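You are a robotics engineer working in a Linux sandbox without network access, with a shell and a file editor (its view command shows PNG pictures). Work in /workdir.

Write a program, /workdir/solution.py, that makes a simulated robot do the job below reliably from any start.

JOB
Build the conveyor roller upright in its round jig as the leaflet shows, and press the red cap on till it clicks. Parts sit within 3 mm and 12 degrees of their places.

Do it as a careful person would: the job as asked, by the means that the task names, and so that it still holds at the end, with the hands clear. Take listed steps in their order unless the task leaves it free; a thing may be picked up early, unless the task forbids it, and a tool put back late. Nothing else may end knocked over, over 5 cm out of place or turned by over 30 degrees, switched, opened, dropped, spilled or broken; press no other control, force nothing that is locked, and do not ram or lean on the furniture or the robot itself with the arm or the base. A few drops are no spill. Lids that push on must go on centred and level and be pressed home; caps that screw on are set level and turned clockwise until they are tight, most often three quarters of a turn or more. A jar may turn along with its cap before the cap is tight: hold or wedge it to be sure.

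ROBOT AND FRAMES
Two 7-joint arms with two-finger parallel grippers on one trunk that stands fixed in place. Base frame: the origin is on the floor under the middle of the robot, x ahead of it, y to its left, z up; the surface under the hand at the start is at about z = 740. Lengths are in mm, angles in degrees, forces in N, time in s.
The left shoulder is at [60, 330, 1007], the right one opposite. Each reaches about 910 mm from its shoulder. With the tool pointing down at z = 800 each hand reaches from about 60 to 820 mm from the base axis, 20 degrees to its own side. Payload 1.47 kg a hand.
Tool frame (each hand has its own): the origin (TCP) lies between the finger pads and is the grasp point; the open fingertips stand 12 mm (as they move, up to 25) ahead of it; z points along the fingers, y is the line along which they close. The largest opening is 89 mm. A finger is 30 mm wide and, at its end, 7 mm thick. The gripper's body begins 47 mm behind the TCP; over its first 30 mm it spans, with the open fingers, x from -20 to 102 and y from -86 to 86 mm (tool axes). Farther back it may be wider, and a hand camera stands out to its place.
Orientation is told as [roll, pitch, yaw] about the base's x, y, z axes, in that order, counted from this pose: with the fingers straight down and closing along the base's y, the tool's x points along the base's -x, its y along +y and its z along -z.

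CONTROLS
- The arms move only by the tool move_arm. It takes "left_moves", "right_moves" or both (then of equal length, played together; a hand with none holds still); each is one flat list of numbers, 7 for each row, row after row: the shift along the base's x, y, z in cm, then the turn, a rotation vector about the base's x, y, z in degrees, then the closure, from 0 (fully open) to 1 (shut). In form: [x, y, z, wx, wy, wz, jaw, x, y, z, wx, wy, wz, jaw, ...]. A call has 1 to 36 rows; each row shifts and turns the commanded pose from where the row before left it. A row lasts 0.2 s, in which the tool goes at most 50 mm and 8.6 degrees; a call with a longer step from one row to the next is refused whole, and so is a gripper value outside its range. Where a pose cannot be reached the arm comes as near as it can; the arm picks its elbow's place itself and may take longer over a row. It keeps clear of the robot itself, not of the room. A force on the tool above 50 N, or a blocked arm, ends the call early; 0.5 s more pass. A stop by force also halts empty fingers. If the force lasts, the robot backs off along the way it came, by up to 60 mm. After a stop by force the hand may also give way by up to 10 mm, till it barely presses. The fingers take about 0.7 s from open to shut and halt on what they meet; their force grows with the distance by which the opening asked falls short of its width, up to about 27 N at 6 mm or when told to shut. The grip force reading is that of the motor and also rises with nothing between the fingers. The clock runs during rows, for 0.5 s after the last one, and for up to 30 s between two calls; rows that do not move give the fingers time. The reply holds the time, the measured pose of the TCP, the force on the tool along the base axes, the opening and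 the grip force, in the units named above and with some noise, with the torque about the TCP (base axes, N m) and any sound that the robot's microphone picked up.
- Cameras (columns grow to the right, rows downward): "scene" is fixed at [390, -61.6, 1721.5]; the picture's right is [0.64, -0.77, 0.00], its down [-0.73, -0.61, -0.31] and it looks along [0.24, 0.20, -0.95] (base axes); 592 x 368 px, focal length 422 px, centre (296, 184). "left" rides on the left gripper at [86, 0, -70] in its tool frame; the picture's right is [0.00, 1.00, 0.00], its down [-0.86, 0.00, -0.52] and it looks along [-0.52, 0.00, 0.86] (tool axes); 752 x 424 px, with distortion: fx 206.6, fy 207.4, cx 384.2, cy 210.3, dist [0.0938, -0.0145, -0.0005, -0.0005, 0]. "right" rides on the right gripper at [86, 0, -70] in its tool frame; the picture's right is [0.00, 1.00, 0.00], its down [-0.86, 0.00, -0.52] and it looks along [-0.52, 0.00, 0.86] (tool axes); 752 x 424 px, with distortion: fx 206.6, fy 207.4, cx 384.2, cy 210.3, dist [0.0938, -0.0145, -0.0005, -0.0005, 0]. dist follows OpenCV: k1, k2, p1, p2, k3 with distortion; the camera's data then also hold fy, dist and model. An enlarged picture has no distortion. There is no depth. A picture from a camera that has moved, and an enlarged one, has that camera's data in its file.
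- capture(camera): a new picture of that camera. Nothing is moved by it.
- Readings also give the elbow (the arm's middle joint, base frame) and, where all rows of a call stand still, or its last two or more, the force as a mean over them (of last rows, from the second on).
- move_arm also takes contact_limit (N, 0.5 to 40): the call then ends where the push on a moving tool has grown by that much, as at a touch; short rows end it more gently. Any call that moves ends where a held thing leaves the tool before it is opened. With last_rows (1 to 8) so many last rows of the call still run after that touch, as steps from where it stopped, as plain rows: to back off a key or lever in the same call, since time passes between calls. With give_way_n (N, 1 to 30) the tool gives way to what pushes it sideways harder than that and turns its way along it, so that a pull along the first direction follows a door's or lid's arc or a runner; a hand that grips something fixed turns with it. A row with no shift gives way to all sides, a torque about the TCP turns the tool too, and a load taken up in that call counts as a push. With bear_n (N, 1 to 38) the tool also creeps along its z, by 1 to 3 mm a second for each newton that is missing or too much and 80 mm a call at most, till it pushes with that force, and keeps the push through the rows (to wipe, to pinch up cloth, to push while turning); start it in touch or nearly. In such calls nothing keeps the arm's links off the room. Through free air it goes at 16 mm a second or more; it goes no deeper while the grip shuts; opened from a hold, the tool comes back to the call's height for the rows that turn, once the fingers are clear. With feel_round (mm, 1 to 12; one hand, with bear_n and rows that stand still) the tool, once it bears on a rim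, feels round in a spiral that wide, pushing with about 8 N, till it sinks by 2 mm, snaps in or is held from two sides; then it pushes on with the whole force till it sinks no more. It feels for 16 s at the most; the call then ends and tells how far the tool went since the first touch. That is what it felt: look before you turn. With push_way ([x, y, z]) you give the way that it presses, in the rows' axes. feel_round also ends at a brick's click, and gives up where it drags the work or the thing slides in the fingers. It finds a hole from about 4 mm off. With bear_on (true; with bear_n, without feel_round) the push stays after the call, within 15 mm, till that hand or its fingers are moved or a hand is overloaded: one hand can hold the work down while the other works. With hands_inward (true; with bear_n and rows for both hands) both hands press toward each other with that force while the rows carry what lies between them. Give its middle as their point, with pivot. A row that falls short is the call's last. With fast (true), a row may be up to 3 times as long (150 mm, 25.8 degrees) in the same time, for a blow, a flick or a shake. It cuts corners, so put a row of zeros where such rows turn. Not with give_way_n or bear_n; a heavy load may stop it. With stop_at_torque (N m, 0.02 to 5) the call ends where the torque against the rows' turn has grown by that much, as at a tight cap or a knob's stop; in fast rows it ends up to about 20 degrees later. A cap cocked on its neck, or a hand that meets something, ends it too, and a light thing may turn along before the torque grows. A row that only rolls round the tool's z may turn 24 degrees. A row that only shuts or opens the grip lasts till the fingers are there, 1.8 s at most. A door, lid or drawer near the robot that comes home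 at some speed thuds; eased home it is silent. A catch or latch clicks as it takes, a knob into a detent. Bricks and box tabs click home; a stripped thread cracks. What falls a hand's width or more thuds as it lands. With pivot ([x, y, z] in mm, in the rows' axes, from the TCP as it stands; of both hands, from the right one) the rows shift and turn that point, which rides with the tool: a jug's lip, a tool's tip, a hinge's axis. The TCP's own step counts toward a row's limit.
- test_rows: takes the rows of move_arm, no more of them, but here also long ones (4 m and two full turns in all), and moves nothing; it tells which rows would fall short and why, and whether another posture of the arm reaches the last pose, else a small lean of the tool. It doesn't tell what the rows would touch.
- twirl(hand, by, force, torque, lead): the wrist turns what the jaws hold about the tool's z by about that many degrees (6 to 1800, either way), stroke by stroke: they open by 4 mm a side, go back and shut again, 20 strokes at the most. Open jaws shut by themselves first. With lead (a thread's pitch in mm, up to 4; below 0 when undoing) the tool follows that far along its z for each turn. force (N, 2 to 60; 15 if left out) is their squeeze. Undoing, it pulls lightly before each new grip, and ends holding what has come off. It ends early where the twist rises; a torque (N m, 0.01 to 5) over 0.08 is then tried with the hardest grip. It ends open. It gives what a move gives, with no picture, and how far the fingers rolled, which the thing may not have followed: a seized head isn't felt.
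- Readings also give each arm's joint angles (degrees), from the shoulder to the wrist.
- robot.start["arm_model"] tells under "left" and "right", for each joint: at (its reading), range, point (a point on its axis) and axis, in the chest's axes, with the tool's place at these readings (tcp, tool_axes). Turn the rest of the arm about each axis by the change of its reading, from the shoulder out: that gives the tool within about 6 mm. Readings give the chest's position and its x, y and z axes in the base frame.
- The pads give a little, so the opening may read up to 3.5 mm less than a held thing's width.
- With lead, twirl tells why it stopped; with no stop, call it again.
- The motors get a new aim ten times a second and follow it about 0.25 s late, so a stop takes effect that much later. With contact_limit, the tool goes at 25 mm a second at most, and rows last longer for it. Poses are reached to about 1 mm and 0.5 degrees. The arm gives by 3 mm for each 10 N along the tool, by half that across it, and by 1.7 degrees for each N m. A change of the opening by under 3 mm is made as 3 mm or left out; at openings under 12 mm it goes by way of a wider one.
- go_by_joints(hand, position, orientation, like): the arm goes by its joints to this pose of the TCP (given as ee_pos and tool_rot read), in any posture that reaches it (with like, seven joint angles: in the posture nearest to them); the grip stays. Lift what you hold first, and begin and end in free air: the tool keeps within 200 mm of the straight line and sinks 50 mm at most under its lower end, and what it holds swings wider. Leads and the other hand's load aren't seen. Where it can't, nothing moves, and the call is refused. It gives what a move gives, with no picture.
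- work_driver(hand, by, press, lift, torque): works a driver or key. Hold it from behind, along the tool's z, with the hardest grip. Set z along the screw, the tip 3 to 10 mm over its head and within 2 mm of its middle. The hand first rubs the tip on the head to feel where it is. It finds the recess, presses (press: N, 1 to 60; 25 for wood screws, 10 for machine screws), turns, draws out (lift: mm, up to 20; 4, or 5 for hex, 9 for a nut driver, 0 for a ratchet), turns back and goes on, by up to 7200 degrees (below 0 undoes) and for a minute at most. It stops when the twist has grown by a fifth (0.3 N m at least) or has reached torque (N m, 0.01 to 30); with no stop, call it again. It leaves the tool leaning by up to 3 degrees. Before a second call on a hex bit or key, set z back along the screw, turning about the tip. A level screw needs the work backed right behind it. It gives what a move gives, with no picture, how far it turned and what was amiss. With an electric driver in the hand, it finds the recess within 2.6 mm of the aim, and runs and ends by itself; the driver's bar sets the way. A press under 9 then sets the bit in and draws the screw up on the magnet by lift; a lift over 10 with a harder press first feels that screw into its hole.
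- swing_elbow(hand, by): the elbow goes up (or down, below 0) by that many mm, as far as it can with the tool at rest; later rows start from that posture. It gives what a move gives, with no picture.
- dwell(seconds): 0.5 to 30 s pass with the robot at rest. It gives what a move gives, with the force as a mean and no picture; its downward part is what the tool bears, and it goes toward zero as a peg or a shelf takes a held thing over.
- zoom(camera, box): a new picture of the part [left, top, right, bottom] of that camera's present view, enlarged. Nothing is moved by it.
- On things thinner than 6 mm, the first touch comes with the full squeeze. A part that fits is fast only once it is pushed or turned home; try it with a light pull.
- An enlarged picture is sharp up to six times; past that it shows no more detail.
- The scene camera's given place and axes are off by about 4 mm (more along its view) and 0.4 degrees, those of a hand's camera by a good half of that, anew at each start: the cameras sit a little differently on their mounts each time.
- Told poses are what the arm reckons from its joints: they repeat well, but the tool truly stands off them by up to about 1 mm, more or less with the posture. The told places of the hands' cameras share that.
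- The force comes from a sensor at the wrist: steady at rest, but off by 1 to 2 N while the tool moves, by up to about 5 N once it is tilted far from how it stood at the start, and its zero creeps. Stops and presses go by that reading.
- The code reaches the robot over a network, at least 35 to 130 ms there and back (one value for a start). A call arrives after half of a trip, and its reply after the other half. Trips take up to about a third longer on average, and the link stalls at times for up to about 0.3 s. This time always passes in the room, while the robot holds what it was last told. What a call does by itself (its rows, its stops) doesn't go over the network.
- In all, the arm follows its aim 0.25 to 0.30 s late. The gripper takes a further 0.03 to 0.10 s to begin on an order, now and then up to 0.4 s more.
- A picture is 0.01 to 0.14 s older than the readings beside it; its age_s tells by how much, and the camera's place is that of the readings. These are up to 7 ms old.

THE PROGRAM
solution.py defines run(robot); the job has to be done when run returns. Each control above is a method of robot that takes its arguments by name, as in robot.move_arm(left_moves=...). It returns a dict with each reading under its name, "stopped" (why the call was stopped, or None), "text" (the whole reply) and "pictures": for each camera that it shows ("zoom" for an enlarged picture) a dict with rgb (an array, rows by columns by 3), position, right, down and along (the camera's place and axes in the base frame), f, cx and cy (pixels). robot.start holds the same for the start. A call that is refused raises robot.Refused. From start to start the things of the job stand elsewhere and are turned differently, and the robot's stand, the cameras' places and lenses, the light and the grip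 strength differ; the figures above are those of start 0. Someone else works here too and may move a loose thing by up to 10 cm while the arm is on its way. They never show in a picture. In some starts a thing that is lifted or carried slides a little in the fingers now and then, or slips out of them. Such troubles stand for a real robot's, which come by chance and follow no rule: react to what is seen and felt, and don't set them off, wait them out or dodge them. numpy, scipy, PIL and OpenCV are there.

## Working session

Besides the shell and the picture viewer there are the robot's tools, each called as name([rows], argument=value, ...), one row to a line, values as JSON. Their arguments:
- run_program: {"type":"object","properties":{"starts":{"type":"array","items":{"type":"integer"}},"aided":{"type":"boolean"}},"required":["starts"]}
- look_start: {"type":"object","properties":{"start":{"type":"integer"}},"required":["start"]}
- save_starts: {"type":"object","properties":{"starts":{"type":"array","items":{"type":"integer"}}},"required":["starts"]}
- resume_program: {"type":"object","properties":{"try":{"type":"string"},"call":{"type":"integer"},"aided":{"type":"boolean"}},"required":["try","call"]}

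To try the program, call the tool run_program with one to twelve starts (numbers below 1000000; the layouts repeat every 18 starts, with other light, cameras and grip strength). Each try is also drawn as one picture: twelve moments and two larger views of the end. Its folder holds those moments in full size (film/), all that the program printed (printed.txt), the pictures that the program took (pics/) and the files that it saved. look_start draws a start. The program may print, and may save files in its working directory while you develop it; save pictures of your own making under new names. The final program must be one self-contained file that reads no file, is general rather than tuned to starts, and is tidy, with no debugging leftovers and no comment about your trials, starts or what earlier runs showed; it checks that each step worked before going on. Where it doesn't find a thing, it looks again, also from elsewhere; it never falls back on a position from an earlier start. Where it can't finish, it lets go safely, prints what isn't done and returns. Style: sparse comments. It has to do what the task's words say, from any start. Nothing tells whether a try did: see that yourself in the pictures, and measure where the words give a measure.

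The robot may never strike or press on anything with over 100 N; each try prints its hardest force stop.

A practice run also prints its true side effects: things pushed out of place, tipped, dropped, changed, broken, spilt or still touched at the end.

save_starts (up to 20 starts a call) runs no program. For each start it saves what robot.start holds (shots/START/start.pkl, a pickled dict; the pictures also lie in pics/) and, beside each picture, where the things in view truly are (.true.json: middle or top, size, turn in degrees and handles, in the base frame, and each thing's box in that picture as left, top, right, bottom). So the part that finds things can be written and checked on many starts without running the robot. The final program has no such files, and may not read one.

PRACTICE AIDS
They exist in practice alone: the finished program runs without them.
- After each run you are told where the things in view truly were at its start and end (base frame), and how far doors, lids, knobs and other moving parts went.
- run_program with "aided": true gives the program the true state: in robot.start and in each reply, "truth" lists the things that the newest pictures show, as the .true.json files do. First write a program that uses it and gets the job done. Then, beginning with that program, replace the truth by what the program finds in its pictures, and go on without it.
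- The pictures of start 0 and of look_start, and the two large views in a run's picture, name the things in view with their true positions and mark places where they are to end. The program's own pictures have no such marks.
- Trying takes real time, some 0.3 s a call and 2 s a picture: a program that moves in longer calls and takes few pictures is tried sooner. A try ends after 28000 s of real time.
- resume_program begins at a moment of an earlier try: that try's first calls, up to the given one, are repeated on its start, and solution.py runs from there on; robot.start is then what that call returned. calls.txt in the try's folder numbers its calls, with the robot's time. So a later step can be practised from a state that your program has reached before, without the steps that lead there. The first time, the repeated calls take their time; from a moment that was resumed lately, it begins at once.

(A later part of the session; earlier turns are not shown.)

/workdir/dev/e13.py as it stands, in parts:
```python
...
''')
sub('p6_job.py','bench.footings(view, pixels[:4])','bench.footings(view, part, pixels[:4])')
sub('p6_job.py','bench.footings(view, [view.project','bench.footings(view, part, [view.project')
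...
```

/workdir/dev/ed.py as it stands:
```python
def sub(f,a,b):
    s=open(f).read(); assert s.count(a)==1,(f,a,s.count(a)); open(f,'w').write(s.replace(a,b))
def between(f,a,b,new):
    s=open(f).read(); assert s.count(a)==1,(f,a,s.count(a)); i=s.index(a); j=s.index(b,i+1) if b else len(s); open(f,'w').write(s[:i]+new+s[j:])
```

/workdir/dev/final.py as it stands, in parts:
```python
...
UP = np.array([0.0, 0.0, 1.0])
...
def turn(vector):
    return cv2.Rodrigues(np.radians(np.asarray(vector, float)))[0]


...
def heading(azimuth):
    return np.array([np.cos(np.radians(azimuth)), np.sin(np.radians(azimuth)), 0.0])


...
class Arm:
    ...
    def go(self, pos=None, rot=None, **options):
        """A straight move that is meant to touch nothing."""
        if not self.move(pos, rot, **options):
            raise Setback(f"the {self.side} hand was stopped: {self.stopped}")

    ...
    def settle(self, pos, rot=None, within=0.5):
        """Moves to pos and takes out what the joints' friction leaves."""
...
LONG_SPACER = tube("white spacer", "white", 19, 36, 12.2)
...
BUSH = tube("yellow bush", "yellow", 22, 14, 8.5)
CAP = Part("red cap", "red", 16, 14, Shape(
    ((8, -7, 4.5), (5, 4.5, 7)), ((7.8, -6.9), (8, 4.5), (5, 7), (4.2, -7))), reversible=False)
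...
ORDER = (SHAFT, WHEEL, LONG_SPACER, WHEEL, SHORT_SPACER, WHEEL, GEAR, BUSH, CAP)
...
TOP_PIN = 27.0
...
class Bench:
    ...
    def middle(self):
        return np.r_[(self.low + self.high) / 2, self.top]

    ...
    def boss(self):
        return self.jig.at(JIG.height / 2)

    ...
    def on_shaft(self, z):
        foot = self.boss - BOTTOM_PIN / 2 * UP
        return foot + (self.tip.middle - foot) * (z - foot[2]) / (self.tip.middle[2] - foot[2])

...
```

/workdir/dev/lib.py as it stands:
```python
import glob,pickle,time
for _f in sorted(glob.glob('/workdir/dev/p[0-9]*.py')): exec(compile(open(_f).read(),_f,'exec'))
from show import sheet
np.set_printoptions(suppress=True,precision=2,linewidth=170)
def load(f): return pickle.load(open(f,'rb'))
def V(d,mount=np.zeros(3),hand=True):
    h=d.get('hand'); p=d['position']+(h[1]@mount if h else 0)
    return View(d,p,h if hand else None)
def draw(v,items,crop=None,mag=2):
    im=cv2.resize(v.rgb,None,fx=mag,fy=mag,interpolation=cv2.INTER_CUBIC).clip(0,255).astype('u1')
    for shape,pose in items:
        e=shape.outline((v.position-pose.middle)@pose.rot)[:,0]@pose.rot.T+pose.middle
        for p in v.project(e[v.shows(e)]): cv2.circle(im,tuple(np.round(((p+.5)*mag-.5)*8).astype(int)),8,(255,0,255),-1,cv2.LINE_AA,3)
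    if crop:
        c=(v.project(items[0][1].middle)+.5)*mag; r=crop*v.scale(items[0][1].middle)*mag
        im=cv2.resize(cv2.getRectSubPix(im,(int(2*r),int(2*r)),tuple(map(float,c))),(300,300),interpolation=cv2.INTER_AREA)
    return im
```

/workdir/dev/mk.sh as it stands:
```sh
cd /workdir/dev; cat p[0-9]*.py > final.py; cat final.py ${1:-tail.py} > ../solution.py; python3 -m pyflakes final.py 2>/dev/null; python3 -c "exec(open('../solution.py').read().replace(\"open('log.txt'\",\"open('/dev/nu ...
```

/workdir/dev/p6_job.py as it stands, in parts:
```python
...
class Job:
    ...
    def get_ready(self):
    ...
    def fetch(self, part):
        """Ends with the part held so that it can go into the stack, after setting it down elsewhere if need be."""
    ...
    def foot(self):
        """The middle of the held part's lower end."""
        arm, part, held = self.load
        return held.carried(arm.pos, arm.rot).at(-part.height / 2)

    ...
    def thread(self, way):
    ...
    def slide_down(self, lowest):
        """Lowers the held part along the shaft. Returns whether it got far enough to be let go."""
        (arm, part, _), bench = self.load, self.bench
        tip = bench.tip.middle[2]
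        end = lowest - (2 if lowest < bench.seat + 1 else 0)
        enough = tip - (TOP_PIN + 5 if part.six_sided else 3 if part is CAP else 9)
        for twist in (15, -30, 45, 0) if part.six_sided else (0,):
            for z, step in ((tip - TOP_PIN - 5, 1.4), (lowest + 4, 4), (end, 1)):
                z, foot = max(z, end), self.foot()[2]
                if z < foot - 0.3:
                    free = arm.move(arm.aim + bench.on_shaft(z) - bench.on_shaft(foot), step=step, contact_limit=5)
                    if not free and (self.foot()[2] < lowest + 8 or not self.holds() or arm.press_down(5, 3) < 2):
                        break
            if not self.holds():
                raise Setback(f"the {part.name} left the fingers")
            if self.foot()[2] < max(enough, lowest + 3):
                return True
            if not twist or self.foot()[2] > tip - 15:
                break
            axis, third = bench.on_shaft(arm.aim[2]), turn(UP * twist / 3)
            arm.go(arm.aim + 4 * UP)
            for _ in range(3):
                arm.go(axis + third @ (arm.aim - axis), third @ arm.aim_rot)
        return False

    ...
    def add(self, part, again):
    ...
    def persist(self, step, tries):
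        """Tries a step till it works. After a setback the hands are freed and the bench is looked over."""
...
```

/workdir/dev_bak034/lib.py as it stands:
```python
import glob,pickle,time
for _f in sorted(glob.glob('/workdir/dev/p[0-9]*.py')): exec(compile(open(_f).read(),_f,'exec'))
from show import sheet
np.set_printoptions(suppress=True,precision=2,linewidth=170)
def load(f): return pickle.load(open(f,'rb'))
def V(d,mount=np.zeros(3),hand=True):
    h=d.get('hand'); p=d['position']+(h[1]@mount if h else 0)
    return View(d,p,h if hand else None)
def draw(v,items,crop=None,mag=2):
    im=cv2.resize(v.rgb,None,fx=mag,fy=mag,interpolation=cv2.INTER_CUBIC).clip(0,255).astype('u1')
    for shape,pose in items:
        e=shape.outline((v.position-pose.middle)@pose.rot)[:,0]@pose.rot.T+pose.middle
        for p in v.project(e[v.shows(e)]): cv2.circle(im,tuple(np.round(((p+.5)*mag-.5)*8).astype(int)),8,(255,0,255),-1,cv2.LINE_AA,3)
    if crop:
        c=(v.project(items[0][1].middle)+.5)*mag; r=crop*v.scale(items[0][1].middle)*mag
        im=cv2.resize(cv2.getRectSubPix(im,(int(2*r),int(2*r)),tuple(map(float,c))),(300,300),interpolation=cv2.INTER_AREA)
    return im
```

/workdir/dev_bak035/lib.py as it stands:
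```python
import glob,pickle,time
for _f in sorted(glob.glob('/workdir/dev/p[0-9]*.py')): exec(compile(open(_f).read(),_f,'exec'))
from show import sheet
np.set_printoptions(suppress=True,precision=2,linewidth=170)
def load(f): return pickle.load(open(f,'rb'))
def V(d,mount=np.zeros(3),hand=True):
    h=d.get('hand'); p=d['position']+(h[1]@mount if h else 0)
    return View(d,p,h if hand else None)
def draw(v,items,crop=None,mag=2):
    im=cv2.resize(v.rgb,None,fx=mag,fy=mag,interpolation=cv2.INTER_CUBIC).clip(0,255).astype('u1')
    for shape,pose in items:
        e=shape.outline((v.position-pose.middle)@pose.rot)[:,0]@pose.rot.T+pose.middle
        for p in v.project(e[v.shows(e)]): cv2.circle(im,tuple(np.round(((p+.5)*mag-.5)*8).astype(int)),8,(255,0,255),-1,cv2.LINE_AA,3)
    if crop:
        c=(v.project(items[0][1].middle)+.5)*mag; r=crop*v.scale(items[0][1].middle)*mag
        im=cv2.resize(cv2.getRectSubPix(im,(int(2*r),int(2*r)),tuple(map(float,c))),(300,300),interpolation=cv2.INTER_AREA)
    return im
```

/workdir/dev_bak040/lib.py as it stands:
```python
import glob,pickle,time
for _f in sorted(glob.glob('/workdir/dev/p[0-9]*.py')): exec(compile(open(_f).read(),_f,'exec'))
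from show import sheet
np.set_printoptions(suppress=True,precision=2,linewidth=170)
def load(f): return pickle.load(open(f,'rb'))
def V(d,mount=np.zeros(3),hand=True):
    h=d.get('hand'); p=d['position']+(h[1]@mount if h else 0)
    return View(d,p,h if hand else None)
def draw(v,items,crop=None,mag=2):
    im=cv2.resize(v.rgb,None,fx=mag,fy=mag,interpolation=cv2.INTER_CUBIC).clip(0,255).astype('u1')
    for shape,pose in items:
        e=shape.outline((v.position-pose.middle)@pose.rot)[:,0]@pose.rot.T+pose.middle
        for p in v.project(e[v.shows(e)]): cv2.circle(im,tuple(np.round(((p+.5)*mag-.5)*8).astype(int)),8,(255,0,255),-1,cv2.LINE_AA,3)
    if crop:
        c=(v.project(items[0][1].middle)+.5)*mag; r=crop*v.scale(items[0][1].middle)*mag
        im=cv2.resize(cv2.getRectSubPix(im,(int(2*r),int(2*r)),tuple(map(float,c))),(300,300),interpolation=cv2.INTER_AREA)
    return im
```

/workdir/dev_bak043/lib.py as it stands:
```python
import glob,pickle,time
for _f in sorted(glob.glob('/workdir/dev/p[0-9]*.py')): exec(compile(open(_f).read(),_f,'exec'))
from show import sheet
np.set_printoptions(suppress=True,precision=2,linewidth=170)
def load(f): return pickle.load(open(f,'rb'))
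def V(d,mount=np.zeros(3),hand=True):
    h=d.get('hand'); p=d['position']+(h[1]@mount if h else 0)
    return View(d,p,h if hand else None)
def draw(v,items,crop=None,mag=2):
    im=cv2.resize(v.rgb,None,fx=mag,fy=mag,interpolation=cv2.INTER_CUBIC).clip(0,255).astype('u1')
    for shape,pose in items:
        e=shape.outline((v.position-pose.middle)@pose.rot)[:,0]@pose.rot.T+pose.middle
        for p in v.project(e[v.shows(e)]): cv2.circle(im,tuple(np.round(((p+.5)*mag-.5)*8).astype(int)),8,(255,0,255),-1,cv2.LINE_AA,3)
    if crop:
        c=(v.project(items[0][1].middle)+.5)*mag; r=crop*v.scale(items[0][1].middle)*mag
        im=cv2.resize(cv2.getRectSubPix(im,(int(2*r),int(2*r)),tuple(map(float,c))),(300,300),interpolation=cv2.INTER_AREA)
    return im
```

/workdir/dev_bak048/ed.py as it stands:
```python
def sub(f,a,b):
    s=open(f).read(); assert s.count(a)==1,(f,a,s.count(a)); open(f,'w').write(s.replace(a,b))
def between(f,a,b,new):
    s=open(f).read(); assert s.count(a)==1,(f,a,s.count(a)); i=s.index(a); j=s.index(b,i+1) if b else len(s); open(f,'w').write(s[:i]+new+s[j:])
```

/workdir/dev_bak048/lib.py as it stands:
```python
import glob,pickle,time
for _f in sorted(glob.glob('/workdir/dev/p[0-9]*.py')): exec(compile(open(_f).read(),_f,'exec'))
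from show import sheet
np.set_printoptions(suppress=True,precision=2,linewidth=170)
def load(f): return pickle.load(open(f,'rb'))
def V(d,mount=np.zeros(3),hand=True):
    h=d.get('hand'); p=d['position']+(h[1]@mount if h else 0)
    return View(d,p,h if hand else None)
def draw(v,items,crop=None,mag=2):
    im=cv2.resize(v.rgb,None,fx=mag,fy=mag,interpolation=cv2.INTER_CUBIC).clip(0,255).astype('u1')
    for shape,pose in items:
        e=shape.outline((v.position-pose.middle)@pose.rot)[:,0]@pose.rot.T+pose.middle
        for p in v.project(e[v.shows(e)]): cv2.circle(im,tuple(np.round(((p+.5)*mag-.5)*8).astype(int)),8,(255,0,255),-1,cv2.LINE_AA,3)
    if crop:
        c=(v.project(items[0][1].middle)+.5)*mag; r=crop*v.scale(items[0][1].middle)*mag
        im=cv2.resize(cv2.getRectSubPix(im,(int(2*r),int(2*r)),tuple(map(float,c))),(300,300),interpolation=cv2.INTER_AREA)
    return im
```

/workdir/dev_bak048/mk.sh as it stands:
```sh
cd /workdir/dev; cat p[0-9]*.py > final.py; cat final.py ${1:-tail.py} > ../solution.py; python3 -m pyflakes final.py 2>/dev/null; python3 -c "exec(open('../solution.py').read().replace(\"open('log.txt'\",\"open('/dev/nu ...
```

View /tmp/s.png

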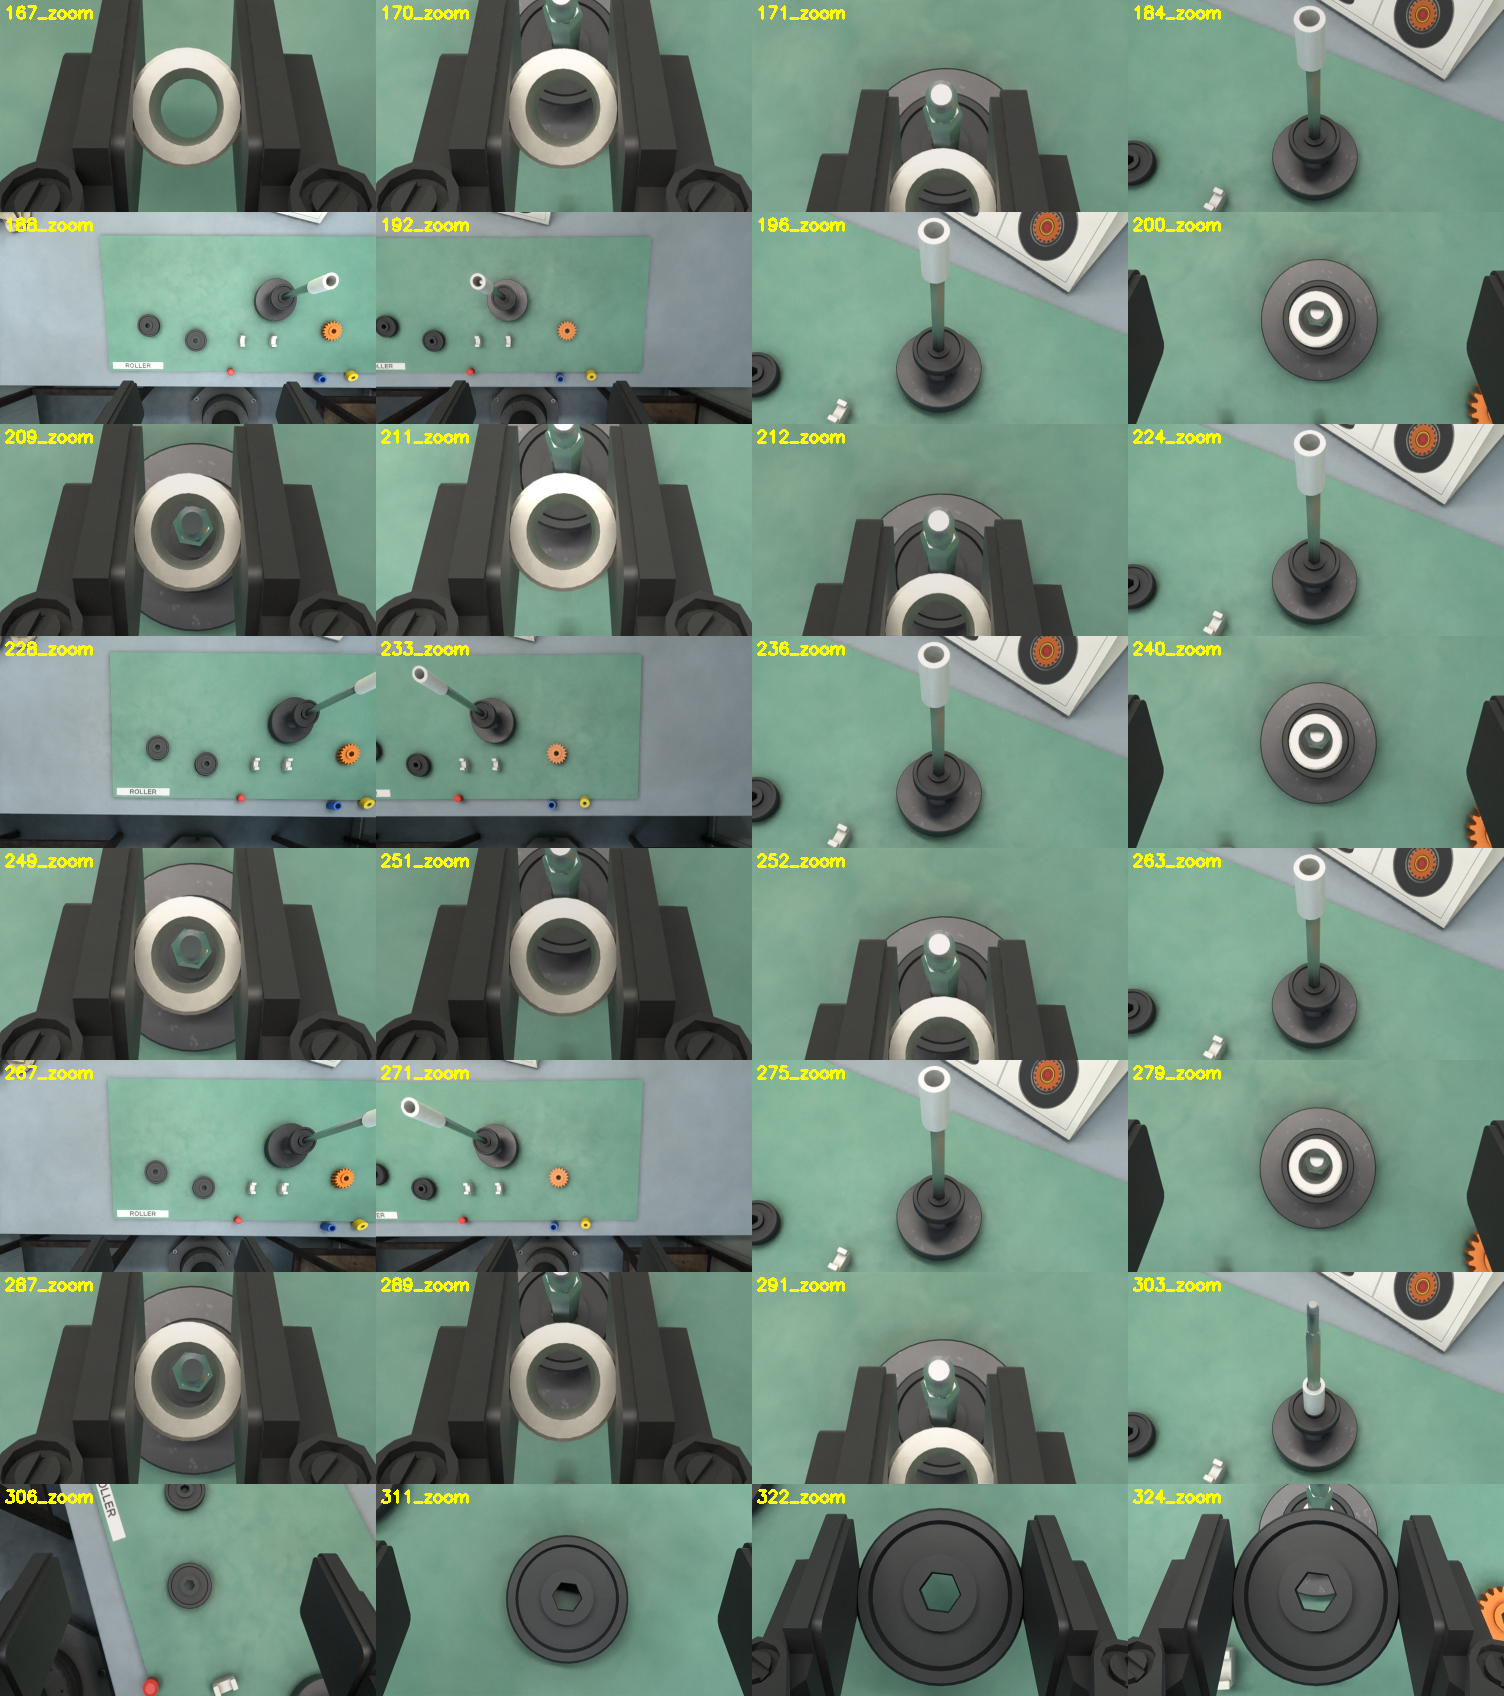

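```bash
cd /workdir && python - <<'E'
import glob,re,collections
rows=collections.defaultdict(list)
for f in sorted(glob.glob('runs/03[4-9]*/log.txt')+glob.glob('runs/04*/log.txt')):
    part=None; tip=930; pend=None
    for l in open(f):
        m=re.search(r' add (.*) (True|False)',l)
        if m: part=m[1]
        m=re.search(r'measure_tip -> +True Pose\(\[.*, (.*?)\]',l)
        if m: tip=float(m[1])
        m=re.search(r'slide_down -> (True|False) foot ([\d.]+) seat ([\d.]+)',l)
        if m and 'spacer' in part: pend=[f[5:-8],m[1],round(tip-float(m[2])),round(float(m[2])-float(m[3])),None]; rows[part].append(pend)
        m=re.search(r'inspect -> +Pose\(\[.*, (.*?)\]',l)
        if m and pend: pend[4]=float(m[1]); pend=None
for p,r in rows.items():
    print(p,len(r),'high:',[x for x in r if x[2]<34])
E
sed -n '/def slide_down/,/return False/p' solution.py | head -3
```

```text
white spacer 53 high: [['036_start114', 'False', 0, 126, None], ['038_start110', 'True', 20, 105, 923.5]]
blue spacer 51 high: [['038_start112', 'True', 21, 54, 918.8]]
    def slide_down(self, lowest):
        """Lowers the held part along the shaft. Returns whether it got far enough to be let go."""
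        (arm, part, _), bench = self.load, self.bench
```

```bash
cd /workdir/dev && python - <<'E'
from ed import *
f='p6_job.py'
sub(f,'''        enough = tip - (TOP_PIN + 5 if part.six_sided else 3 if part is CAP else 9)
        for twist in (15, -30, 45, 0) if part.six_sided else (0,):
''','''        enough = tip - {CAP: 3, BUSH: 9}.get(part, TOP_PIN + 5)
        to_hand = arm.pos - bench.on_shaft(self.foot()[2])
        for angle in (15, -30, 45, None) if part.six_sided else (0, 120, 240, 60, 180, 300, None):
''')
sub(f,'''            if not twist or self.foot()[2] > tip - 15:
                break
            axis, third = bench.on_shaft(arm.aim[2]), turn(UP * twist / 3)
            arm.go(arm.aim + 4 * UP)
            for _ in range(3):
                arm.go(axis + third @ (arm.aim - axis), third @ arm.aim_rot)
''','''            if angle is None or self.foot()[2] > tip - 15:
                break
            # Caught on the shaft's shoulder: a six-sided bore is twisted, a round one moved aside.
            axis = bench.on_shaft(arm.aim[2])
            arm.go(arm.aim + 4 * UP)
            if part.six_sided:
                third = turn(UP * angle / 3)
                for _ in range(3):
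                    arm.go(axis + third @ (arm.aim - axis), third @ arm.aim_rot)
            else:
                arm.settle(bench.on_shaft(self.foot()[2]) + to_hand + 1.2 * heading(angle), within=0.3)
''')
E
cp tailcheck.py tailhang.py && cat >> tailhang.py <<'E'
_off = [np.zeros(3)]; _n = [0, 0]
_lu = Job.line_up
def _lu2(self, rot, nudge=0.0):
    _n[0] += 1
    return _lu(self, rot, nudge + _off[0])
Job.line_up = _lu2
_se = Arm.settle
def _se2(self, pos, rot=None, within=0.5):
    _n[1] += within == 0.3
    return _se(self, pos, rot, within)
Arm.settle = _se2
class _In(Exception): pass
def _build(self):
    self.persist(lambda again: self.get_ready(), 4)
    for part in ORDER[:2]: self.persist(lambda again: self.add(part, again), 10)
    way = self.fetch(LONG_SPACER); real = self.let_go; arm = way.arm
    def fake(opening): raise _In
    sizes = (1.4, 1.4, 1.7, 1.7, 1.7, 2.0, 2.0)
    for k, size in enumerate(sizes):
        _off[0] = size * heading(k * 137 + self.bench.boss[1]); _n[:] = 0, 0
        self.let_go = fake if k < len(sizes) - 1 else real
        try: self.thread(way); r = 'down'
        except _In:
            r = f'down to {self.foot()[2] - self.bench.seat:.0f}'
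            arm.go(arm.aim + (self.bench.tip.middle[2] + 12 - self.foot()[2]) * UP, step=6)
        except Setback as e: r = str(e)
        print(size, r, 'line-ups', _n[0], 'side steps', _n[1])
    self.let_go = real
Job.build = _build
E
sh mk.sh tailhang.py; awk 'length>120' final.py | wc -l
```

```text
0
```

run_program(starts=[1045,1014,1043], aided=true)

```text
start 1045: the program ran to its end; ended at 388 s after 236 calls; force stops 0; side effects: none; picture: runs/054_start1045/film.png
truly, at the start (base frame, mm): round roller jig middle [639.0, -45.0, 766.0], turned 152.0 degrees; six-sided roller shaft middle [550.0, -11.0, 767.0], turned -91.0 degrees; black conveyor wheel middle [550.0, 131.0, 753.0], turned -56.0 degrees; long white spacer middle [669.0, 67.0, 764.0], turned -69.0 degrees; black conveyor wheel middle [754.0, -117.0, 753.0], turned 164.0 degrees; short blue spacer middle [462.0, -164.0, 751.0], turned 98.0 degrees; black conveyor wheel middle [583.0, 238.0, 753.0], turned 104.0 degrees; orange drive gear middle [573.0, -178.0, 754.0], turned 97.0 degrees; yellow bearing bush middle [469.0, -238.0, 751.0], turned -107.0 degrees; red retaining cap middle [477.0, 49.0, 753.0], turned 65.0 degrees; roller kit board middle [625.0, -10.0, 754.0], turned -90.0 degrees
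truly, at the end (base frame, mm): round roller jig middle [639.0, -45.0, 766.0], turned 152.0 degrees; six-sided roller shaft middle [684.0, -109.0, 774.0], turned 52.0 degrees; black conveyor wheel middle [550.0, 131.0, 753.0], turned -56.0 degrees; long white spacer middle [649.0, 76.0, 764.0], turned -76.0 degrees; black conveyor wheel middle [659.0, -73.0, 789.0], turned -14.0 degrees; short blue spacer middle [462.0, -164.0, 751.0], turned 98.0 degrees; black conveyor wheel middle [583.0, 238.0, 753.0], turned 104.0 degrees; orange drive gear middle [573.0, -178.0, 754.0], turned 97.0 degrees; yellow bearing bush middle [468.0, -238.0, 751.0], turned -107.0 degrees; red retaining cap middle [477.0, 49.0, 753.0], turned 65.0 degrees
1.4 down to 1 line-ups 1 side steps 3
1.4 down to 47 line-ups 1 side steps 3
1.7 down to -7 line-ups 1 side steps 0
1.7 the shaft's tip is not where it was line-ups 0 side steps 0
1.7 the shaft's tip is not where it was line-ups 0 side steps 0
2.0 the shaft's tip is not where it was line-ups 0 side steps 0
2.0 the shaft's tip is not where it was line-ups 0 side steps 0

start 1014: the program ran to its end; ended at 353 s after 222 calls; force stops 0; side effects: none; picture: runs/054_start1014/film.png
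truly, at the start (base frame, mm): round roller jig middle [664.0, 53.0, 766.0], turned -66.0 degrees; six-sided roller shaft middle [550.0, -11.0, 767.0], turned -100.0 degrees; black conveyor wheel middle [673.0, 177.0, 753.0], turned -7.0 degrees; long white spacer middle [718.0, -93.0, 764.0], turned 88.0 degrees; black conveyor wheel middle [550.0, 259.0, 753.0], turned 7.0 degrees; short blue spacer middle [639.0, -179.0, 757.0], turned 113.0 degrees; black conveyor wheel middle [493.0, -44.0, 753.0], turned -140.0 degrees; orange drive gear middle [478.0, -228.0, 754.0], turned 116.0 degrees; yellow bearing bush middle [495.0, -168.0, 753.0], turned 83.0 degrees; red retaining cap middle [577.0, -223.0, 753.0], turned 162.0 degrees; roller kit board middle [625.0, -10.0, 754.0], turned -90.0 degrees
truly, at the end (base frame, mm): round roller jig middle [664.0, 52.0, 766.0], turned -67.0 degrees; six-sided roller shaft middle [665.0, 52.0, 847.0], turned -7.0 degrees; black conveyor wheel middle [665.0, 52.0, 798.0], turned -7.0 degrees; long white spacer middle [645.0, -72.0, 764.0], turned 90.0 degrees; black conveyor wheel middle [550.0, 259.0, 753.0], turned 7.0 degrees; short blue spacer middle [639.0, -179.0, 757.0], turned 113.0 degrees; black conveyor wheel middle [493.0, -44.0, 753.0], turned -140.0 degrees; orange drive gear middle [478.0, -228.0, 754.0], turned 116.0 degrees; yellow bearing bush middle [495.0, -168.0, 753.0], turned 83.0 degrees; red retaining cap middle [577.0, -223.0, 753.0], turned 162.0 degrees
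1.4 the shaft's tip is not where it was line-ups 1 side steps 6
1.4 the shaft's tip is not where it was line-ups 0 side steps 0
1.7 down to 9 line-ups 1 side steps 0
1.7 the shaft's tip is not where it was line-ups 0 side steps 0
1.7 the shaft's tip is not where it was line-ups 0 side steps 0
2.0 the shaft's tip is not where it was line-ups 0 side steps 0
2.0 the shaft's tip is not where it was line-ups 0 side steps 0

start 1043: the program ran to its end; ended at 506 s after 275 calls; force stops 0; side effects: none; picture: runs/054_start1043/film.png
truly, at the start (base frame, mm): round roller jig middle [480.0, -244.0, 766.0], turned -95.0 degrees; six-sided roller shaft middle [550.0, -11.0, 767.0], turned -25.0 degrees; black conveyor wheel middle [664.0, -10.0, 753.0], turned -94.0 degrees; long white spacer middle [615.0, -80.0, 764.0], turned -4.0 degrees; black conveyor wheel middle [480.0, 140.0, 753.0], turned -77.0 degrees; short blue spacer middle [632.0, -284.0, 757.0], turned -70.0 degrees; black conveyor wheel middle [587.0, 322.0, 753.0], turned 140.0 degrees; orange drive gear middle [477.0, -17.0, 754.0], turned 162.0 degrees; yellow bearing bush middle [766.0, -41.0, 753.0], turned -64.0 degrees; red retaining cap middle [699.0, -81.0, 753.0], turned -13.0 degrees; roller kit board middle [625.0, -10.0, 754.0], turned -90.0 degrees
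truly, at the end (base frame, mm): round roller jig middle [480.0, -244.0, 766.0], turned -95.0 degrees; six-sided roller shaft middle [480.0, -244.0, 847.0], turned -78.0 degrees; black conveyor wheel middle [480.0, -244.0, 798.0], turned -138.0 degrees; long white spacer middle [479.0, -245.0, 823.0], turned -15.0 degrees; black conveyor wheel middle [480.0, 140.0, 753.0], turned -77.0 degrees; short blue spacer middle [632.0, -284.0, 757.0], turned -70.0 degrees; black conveyor wheel middle [587.0, 322.0, 753.0], turned 140.0 degrees; orange drive gear middle [477.0, -17.0, 754.0], turned 162.0 degrees; yellow bearing bush middle [766.0, -41.0, 753.0], turned -64.0 degrees; red retaining cap middle [699.0, -81.0, 753.0], turned -13.0 degrees
1.4 down to 0 line-ups 1 side steps 3
1.4 down to 0 line-ups 1 side steps 0
1.7 down to 1 line-ups 1 side steps 3
1.7 down to 0 line-ups 1 side steps 0
1.7 down to 1 line-ups 1 side steps 0
2.0 down to 0 line-ups 1 side steps 3
2.0 down line-ups 1 side steps 0
```

```bash
cd /workdir && cp dev/verified_053.py solution.py && cd dev && cat > t_hang.py <<'E'
from lib import *
import sys,re
for s in sys.argv[1:]:
    vs=load(f'../runs/{s}/views.pkl'); print('==',s); on=False; n=0
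    for l in open(f'../runs/{s}/log.txt'):
        on|='thread Reach' in l and n>0; n+='thread Reach' in l
        if on and re.search('slide_down|look_in_hand|measure_tip|!!',l):
            m=re.search(r'view(\d+)',l); t=''
            if m: t=[(x['name'].split()[-1],x['centre'],x['tilt']) for x in vs[int(m[1])]['truth'] if re.search('shaft|white|jig',x['name'])]
            print(l[:7],l[13:].strip()[:72],*t)
            n+=1
            if n>20: break
E
python t_hang.py 054_start1045 054_start1014
```

```text
== 054_start1045
 230.8  look_in_hand -> view25 held [-1.8, -0.1, 13.1] lean 42.2 roll -0.0 m 0.7 ('jig', [639.0, -45.0, 766.0], 0) ('shaft', [639.0, -45.0, 847.0], 0) ('spacer', [612.0, -46.0, 958.0], 0)
 230.8  measure_tip -> True Pose([639.6, -45.8, 929.5] tilt 0.0@0 spin 52.6 m 0.
 278.0  slide_down -> True foot 805.3 seat 804.3
 278.0  thread !! _In() BUG Traceback (most recent call last):
 284.6  look_in_hand -> view27 held [-5.7, 0.0, 16.5] lean 42.2 roll -0.0 m 0.57 ('jig', [639.0, -45.0, 766.0], 0) ('shaft', [639.0, -46.0, 848.0], 1) ('spacer', [612.0, -46.0, 957.0], 4)
 284.6  measure_tip -> True Pose([638.9, -47.7, 929.5] tilt 0.0@0 spin 48.2 m 0.
 328.2  slide_down -> True foot 851.0 seat 804.3
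 328.2  thread !! _In() BUG Traceback (most recent call last):
 333.4  look_in_hand -> view29 held [-7.5, 1.0, 18.0] lean 44.7 roll -2.7 m 0.57 ('jig', [639.0, -45.0, 766.0], 0) ('shaft', [639.0, -45.0, 869.0], 1) ('spacer', [613.0, -46.0, 970.0], 4)
 333.4  measure_tip -> True Pose([646.5, -46.5, 929.3] tilt 0.0@0 spin 32.0 m 0.
 354.6  slide_down -> True foot 796.8 seat 804.3
 354.6  thread !! _In() BUG Traceback (most recent call last):
 361.6  look_in_hand -> view31 held [-9.0, 0.2, 12.6] lean 61.3 roll -0.6 m 0.53 ('jig', [639.0, -45.0, 766.0], 0) ('shaft', [684.0, -109.0, 774.0], 108) ('spacer', [613.0, -46.0, 972.0], 5)
 361.6  measure_tip -> False Pose([646.5, -46.5, 929.3] tilt 0.0@0 spin 32.0 m 0
 361.6  thread !! Setback("the shaft's tip is not where it was")
 364.4  look_in_hand -> view33 held [-9.0, 0.3, 12.7] lean 61.3 roll -0.6 m 0.52 ('jig', [639.0, -45.0, 766.0], 0) ('shaft', [684.0, -109.0, 774.0], 108) ('spacer', [613.0, -46.0, 969.0], 5)
== 054_start1014
 227.4  look_in_hand -> view25 held [-1.9, 0.2, 13.1] lean 41.6 roll -0.0 m 0.67 ('jig', [664.0, 53.0, 766.0], 0) ('shaft', [664.0, 53.0, 847.0], 0) ('spacer', [638.0, 54.0, 957.0], 0)
 227.4  measure_tip -> True Pose([665.0, 52.5, 930.1] tilt 0.0@0 spin 59.2 m 0.4
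 290.8  slide_down -> False foot 908.3 seat 804.8
 293.9  look_in_hand -> view27 held [-1.8, 0.1, 12.9] lean 41.6 roll -0.0 m 0.61 ('jig', [662.0, 53.0, 770.0], 5) ('shaft', [653.0, 53.0, 851.0], 7) ('spacer', [641.0, 53.0, 944.0], 3)
 293.9  measure_tip -> False Pose([665.0, 52.5, 930.1] tilt 0.0@0 spin 59.2 m 0.
 293.9  thread !! Setback("the shaft's tip is not where it was")
 295.9  look_in_hand -> view29 held [-1.8, 0.2, 12.9] lean 41.6 roll -0.0 m 0.61 ('jig', [662.0, 53.0, 770.0], 5) ('shaft', [652.0, 53.0, 851.0], 7) ('spacer', [638.0, 53.0, 944.0], 6)
 295.9  measure_tip -> False Pose([665.0, 52.5, 930.1] tilt 0.0@0 spin 59.2 m 0.
 295.9  thread !! Setback("the shaft's tip is not where it was")
 297.9  look_in_hand -> view31 held [-1.8, 0.2, 12.9] lean 41.6 roll 0.0 m 0.60  ('jig', [662.0, 53.0, 770.0], 5) ('shaft', [652.0, 53.0, 851.0], 7) ('spacer', [638.0, 53.0, 944.0], 6)
 297.9  measure_tip -> True Pose([644.0, 52.9, 929.9] tilt 0.0@0 spin 1.0 m 0.31
 321.5  slide_down -> True foot 814.3 seat 804.8
 321.5  thread !! _In() BUG Traceback (most recent call last):
 327.7  look_in_hand -> view33 held [-1.9, 0.2, 13.0] lean 41.6 roll 0.0 m 0.60  ('jig', [664.0, 52.0, 766.0], 0) ('shaft', [665.0, 52.0, 847.0], 0) ('spacer', [641.0, 54.0, 955.0], 5)
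 327.7  measure_tip -> False Pose([644.0, 52.9, 929.9] tilt 0.0@0 spin 1.0 m 0.3
 327.7  thread !! Setback("the shaft's tip is not where it was")
```

```bash
cd /workdir/dev && python - <<'E'
from lib import *
vs=load('../runs/054_start1014/views.pkl'); ims=[]
for k in (25,27,28,31,33):
    pos,rot,w=vs[k]['hand']; T={x['name']:x for x in vs[k]['truth']}; c=np.array(T['long white spacer']['centre'])
    print(k,'hand',pos,'w',w,'true in hand',(c-pos)@rot)
for k in (25,26,27,28): ims.append(cv2.resize(vs[k]['rgb'],(376,212),interpolation=cv2.INTER_AREA))
cv2.imwrite('/tmp/s.png',np.hstack(ims)[...,::-1])
E
awk '$1>227 && $1<294' ../runs/054_start1014/log.txt | cut -c1-150 | head -20
```

```text
25 hand [632.2  53.6 967.6] w 18.9 true in hand [-3.75 -0.4  11.48]
27 hand [635.7  52.4 954.3] w 18.9 true in hand [-3.83 -0.21 10.95]
28 hand [635.7  52.4 954.3] w 18.9 true in hand [-3.86 -1.2  10.97]
31 hand [631.7  52.1 953.8] w 18.9 true in hand [-3.8  -0.49 11.04]
33 hand [634.4  52.9 965.2] w 18.9 true in hand [-3.82 -0.64 11.57]
 227.4  259   look_in_hand -> view25 held [-1.9, 0.2, 13.1] lean 41.6 roll -0.0 m 0.67 w 18.9
 227.4  260   measure_tip -> True Pose([665.0, 52.5, 930.1] tilt 0.0@0 spin 59.2 m 0.44) v26
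 290.8  376   slide_down -> False foot 908.3 seat 804.8
 293.9  384   look_in_hand -> view27 held [-1.8, 0.1, 12.9] lean 41.6 roll -0.0 m 0.61 w 18.9
 293.9  387   measure_tip -> False Pose([665.0, 52.5, 930.1] tilt 0.0@0 spin 59.2 m 0.44) v28
 293.9  387  thread !! Setback("the shaft's tip is not where it was") 
 293.9  387  thread Reach(right [658.0, 54.0, 833.0] az 360 lean 47 cost 7)
```

View /tmp/s.png

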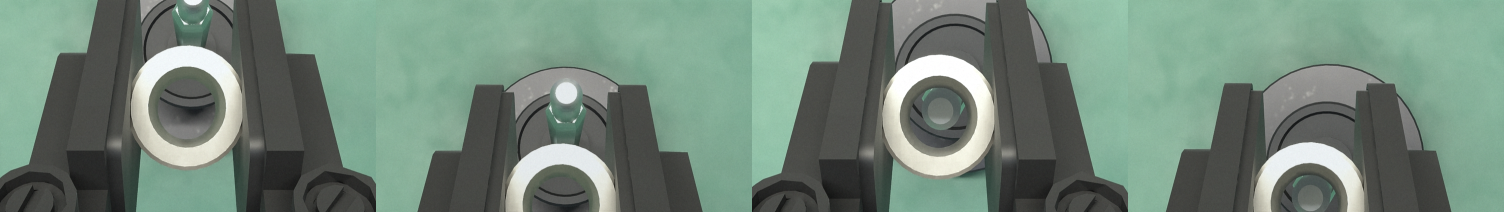

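```bash
cd /workdir/dev && python - <<'E'
from ed import *
f='p6_job.py'
sub(f,'''            axis = bench.on_shaft(arm.aim[2])
            arm.go(arm.aim + 4 * UP)
''','''            axis = bench.on_shaft(arm.aim[2])
            arm.go(arm.aim + 8 * UP)
''')
sub('tailhang.py','''    return _se(self, pos, rot, within)
''','''    r = _se(self, pos, rot, within)
    _p('   SETTLED', within, _f(self.pos), 'miss', _f(pos - self.pos), 'F', _f(self.force))
    return r
_pd = Arm.press_down
def _pd2(self, *a, **k):
    r = _pd(self, *a, **k); _p('   PRESSED', _f(self.pos), 'F', _f(self.force), 'sank', _f(r)); return r
Arm.press_down = _pd2
''')
sub('tailhang.py',"except Setback as e: r = str(e)","except Setback as e: print(size, e); break")
E
sh mk.sh tailhang.py
```

```text
(no output)
```

run_program(starts=[1045,1014,1043], aided=true)

```text
start 1045: the program ran to its end; ended at 478 s after 254 calls; force stops 0; side effects: none; picture: runs/055_start1045/film.png
truly, at the start (base frame, mm): round roller jig middle [639.0, -45.0, 766.0], turned 152.0 degrees; six-sided roller shaft middle [550.0, -11.0, 767.0], turned -91.0 degrees; black conveyor wheel middle [550.0, 131.0, 753.0], turned -56.0 degrees; long white spacer middle [669.0, 67.0, 764.0], turned -69.0 degrees; black conveyor wheel middle [754.0, -117.0, 753.0], turned 164.0 degrees; short blue spacer middle [462.0, -164.0, 751.0], turned 98.0 degrees; black conveyor wheel middle [583.0, 238.0, 753.0], turned 104.0 degrees; orange drive gear middle [573.0, -178.0, 754.0], turned 97.0 degrees; yellow bearing bush middle [469.0, -238.0, 751.0], turned -107.0 degrees; red retaining cap middle [477.0, 49.0, 753.0], turned 65.0 degrees; roller kit board middle [625.0, -10.0, 754.0], turned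 -90.0 degrees
truly, at the end (base frame, mm): round roller jig middle [639.0, -46.0, 766.0], turned 151.0 degrees; six-sided roller shaft middle [639.0, -46.0, 847.0], turned -6.0 degrees; black conveyor wheel middle [550.0, 131.0, 753.0], turned -56.0 degrees; long white spacer middle [639.0, -46.0, 823.0], turned -71.0 degrees; black conveyor wheel middle [639.0, -46.0, 798.0], turned 113.0 degrees; short blue spacer middle [462.0, -164.0, 751.0], turned 98.0 degrees; black conveyor wheel middle [583.0, 238.0, 753.0], turned 104.0 degrees; orange drive gear middle [573.0, -178.0, 754.0], turned 97.0 degrees; yellow bearing bush middle [468.0, -238.0, 751.0], turned -107.0 degrees; red retaining cap middle [477.0, 49.0, 753.0], turned 65.0 degrees
1.4 down to 0 line-ups 1 side steps 1
1.4 down to 1 line-ups 1 side steps 0
1.7 down to 1 line-ups 1 side steps 1
1.7 down to 1 line-ups 1 side steps 2
1.7 down to 1 line-ups 1 side steps 0
2.0 down to 1 line-ups 1 side steps 0
2.0 down line-ups 1 side steps 0

start 1014: the program ran to its end; ended at 453 s after 263 calls; force stops 0; side effects: none; picture: runs/055_start1014/film.png
truly, at the start (base frame, mm): round roller jig middle [664.0, 53.0, 766.0], turned -66.0 degrees; six-sided roller shaft middle [550.0, -11.0, 767.0], turned -100.0 degrees; black conveyor wheel middle [673.0, 177.0, 753.0], turned -7.0 degrees; long white spacer middle [718.0, -93.0, 764.0], turned 88.0 degrees; black conveyor wheel middle [550.0, 259.0, 753.0], turned 7.0 degrees; short blue spacer middle [639.0, -179.0, 757.0], turned 113.0 degrees; black conveyor wheel middle [493.0, -44.0, 753.0], turned -140.0 degrees; orange drive gear middle [478.0, -228.0, 754.0], turned 116.0 degrees; yellow bearing bush middle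 [495.0, -168.0, 753.0], turned 83.0 degrees; red retaining cap middle [577.0, -223.0, 753.0], turned 162.0 degrees; roller kit board middle [625.0, -10.0, 754.0], turned -90.0 degrees
truly, at the end (base frame, mm): round roller jig middle [664.0, 53.0, 766.0], turned -66.0 degrees; six-sided roller shaft middle [664.0, 53.0, 847.0], turned 0.0 degrees; black conveyor wheel middle [663.0, 53.0, 798.0], turned -1.0 degrees; long white spacer middle [640.0, -74.0, 764.0], turned 90.0 degrees; black conveyor wheel middle [550.0, 259.0, 753.0], turned 7.0 degrees; short blue spacer middle [639.0, -179.0, 757.0], turned 113.0 degrees; black conveyor wheel middle [493.0, -44.0, 753.0], turned -140.0 degrees; orange drive gear middle [478.0, -228.0, 754.0], turned 116.0 degrees; yellow bearing bush middle [495.0, -168.0, 753.0], turned 83.0 degrees; red retaining cap middle [577.0, -223.0, 753.0], turned 162.0 degrees
1.4 down to -0 line-ups 1 side steps 3
1.4 down to 0 line-ups 1 side steps 0
1.7 down to 0 line-ups 1 side steps 2
1.7 down to 0 line-ups 3 side steps 0
1.7 the white spacer does not go down the shaft

start 1043: the program ran to its end; ended at 522 s after 292 calls; force stops 0; side effects: none; picture: runs/055_start1043/film.png
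truly, at the start (base frame, mm): round roller jig middle [480.0, -244.0, 766.0], turned -95.0 degrees; six-sided roller shaft middle [550.0, -11.0, 767.0], turned -25.0 degrees; black conveyor wheel middle [664.0, -10.0, 753.0], turned -94.0 degrees; long white spacer middle [615.0, -80.0, 764.0], turned -4.0 degrees; black conveyor wheel middle [480.0, 140.0, 753.0], turned -77.0 degrees; short blue spacer middle [632.0, -284.0, 757.0], turned -70.0 degrees; black conveyor wheel middle [587.0, 322.0, 753.0], turned 140.0 degrees; orange drive gear middle [477.0, -17.0, 754.0], turned 162.0 degrees; yellow bearing bush middle [766.0, -41.0, 753.0], turned -64.0 degrees; red retaining cap middle [699.0, -81.0, 753.0], turned -13.0 degrees; roller kit board middle [625.0, -10.0, 754.0], turned -90.0 degrees
truly, at the end (base frame, mm): round roller jig middle [480.0, -244.0, 766.0], turned -95.0 degrees; six-sided roller shaft middle [480.0, -244.0, 847.0], turned -83.0 degrees; black conveyor wheel middle [480.0, -244.0, 798.0], turned -143.0 degrees; long white spacer middle [479.0, -244.0, 823.0], turned -15.0 degrees; black conveyor wheel middle [480.0, 140.0, 753.0], turned -77.0 degrees; short blue spacer middle [632.0, -284.0, 757.0], turned -70.0 degrees; black conveyor wheel middle [587.0, 322.0, 753.0], turned 140.0 degrees; orange drive gear middle [477.0, -17.0, 754.0], turned 162.0 degrees; yellow bearing bush middle [766.0, -41.0, 753.0], turned -64.0 degrees; red retaining cap middle [699.0, -81.0, 753.0], turned -13.0 degrees
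1.4 down to 0 line-ups 1 side steps 0
1.4 down to 0 line-ups 1 side steps 0
1.7 down to 1 line-ups 1 side steps 2
1.7 down to 0 line-ups 1 side steps 0
1.7 down to 0 line-ups 1 side steps 2
2.0 down to 0 line-ups 1 side steps 3
2.0 down line-ups 1 side steps 0
```

```bash
cd /workdir && cp dev/verified_053.py solution.py; for s in 1014; do awk '/thread Reach/{c++} c==2' runs/055_start$s/log.txt | grep "SETTLED\|PRESSED\|slide_down" | cut -c14-120 | head -24; done
```

```text
    SETTLED 0.4 [659.2, 53.6, 964.6] miss [-0.2, -0.0, -0.2] F [-0.4, -0.0, -0.6]
     PRESSED [659.6, 54.0, 935.9] F [-1.0, -0.6, 3.4] sank 0.1
     SETTLED 0.3 [659.6, 53.8, 939.0] miss [0.6, 0.0, 0.2] F [-0.8, -0.0, -0.6]
     PRESSED [659.6, 54.0, 935.8] F [-1.0, -0.6, 3.2] sank 0.0
     SETTLED 0.3 [658.9, 54.3, 940.1] miss [-0.4, 0.6, -0.4] F [-0.6, -0.1, -0.8]
     PRESSED [658.8, 54.7, 936.2] F [-0.9, -0.3, 3.3] sank 0.0
     SETTLED 0.3 [657.9, 51.6, 939.5] miss [0.5, 1.2, -0.3] F [-0.6, -0.0, -1.0]
 slide_down -> True foot 805.0 seat 805.0
```

```bash
cd /workdir && cat dev/p[0-9]*.py | cmp - dev/final.py && cp dev/final.py solution.py && diff dev/verified_053.py solution.py; awk 'length>120' solution.py | wc -l; grep -c "_log\|truth\|open(" solution.py
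```

```text
1970,1971c1970,1972
<         enough = tip - (TOP_PIN + 5 if part.six_sided else 3 if part is CAP else 9)
<         for twist in (15, -30, 45, 0) if part.six_sided else (0,):
---
>         enough = tip - {CAP: 3, BUSH: 9}.get(part, TOP_PIN + 5)
>         to_hand = arm.pos - bench.on_shaft(self.foot()[2])
>         for angle in (15, -30, 45, None) if part.six_sided else (0, 120, 240, 60, 180, 300, None):
1982c1983
<             if not twist or self.foot()[2] > tip - 15:
---
>             if angle is None or self.foot()[2] > tip - 15:
1984,1987c1985,1993
<             axis, third = bench.on_shaft(arm.aim[2]), turn(UP * twist / 3)
<             arm.go(arm.aim + 4 * UP)
<             for _ in range(3):
<                 arm.go(axis + third @ (arm.aim - axis), third @ arm.aim_rot)
---
>             # Caught on the shaft's shoulder: a six-sided bore is twisted, a round one moved aside.
>             axis = bench.on_shaft(arm.aim[2])
>             arm.go(arm.aim + 8 * UP)
>             if part.six_sided:
>                 third = turn(UP * angle / 3)
>                 for _ in range(3):
>                     arm.go(axis + third @ (arm.aim - axis), third @ arm.aim_rot)
>             else:
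>                 arm.settle(bench.on_shaft(self.foot()[2]) + to_hand + 1.2 * heading(angle), within=0.3)
0
0
```

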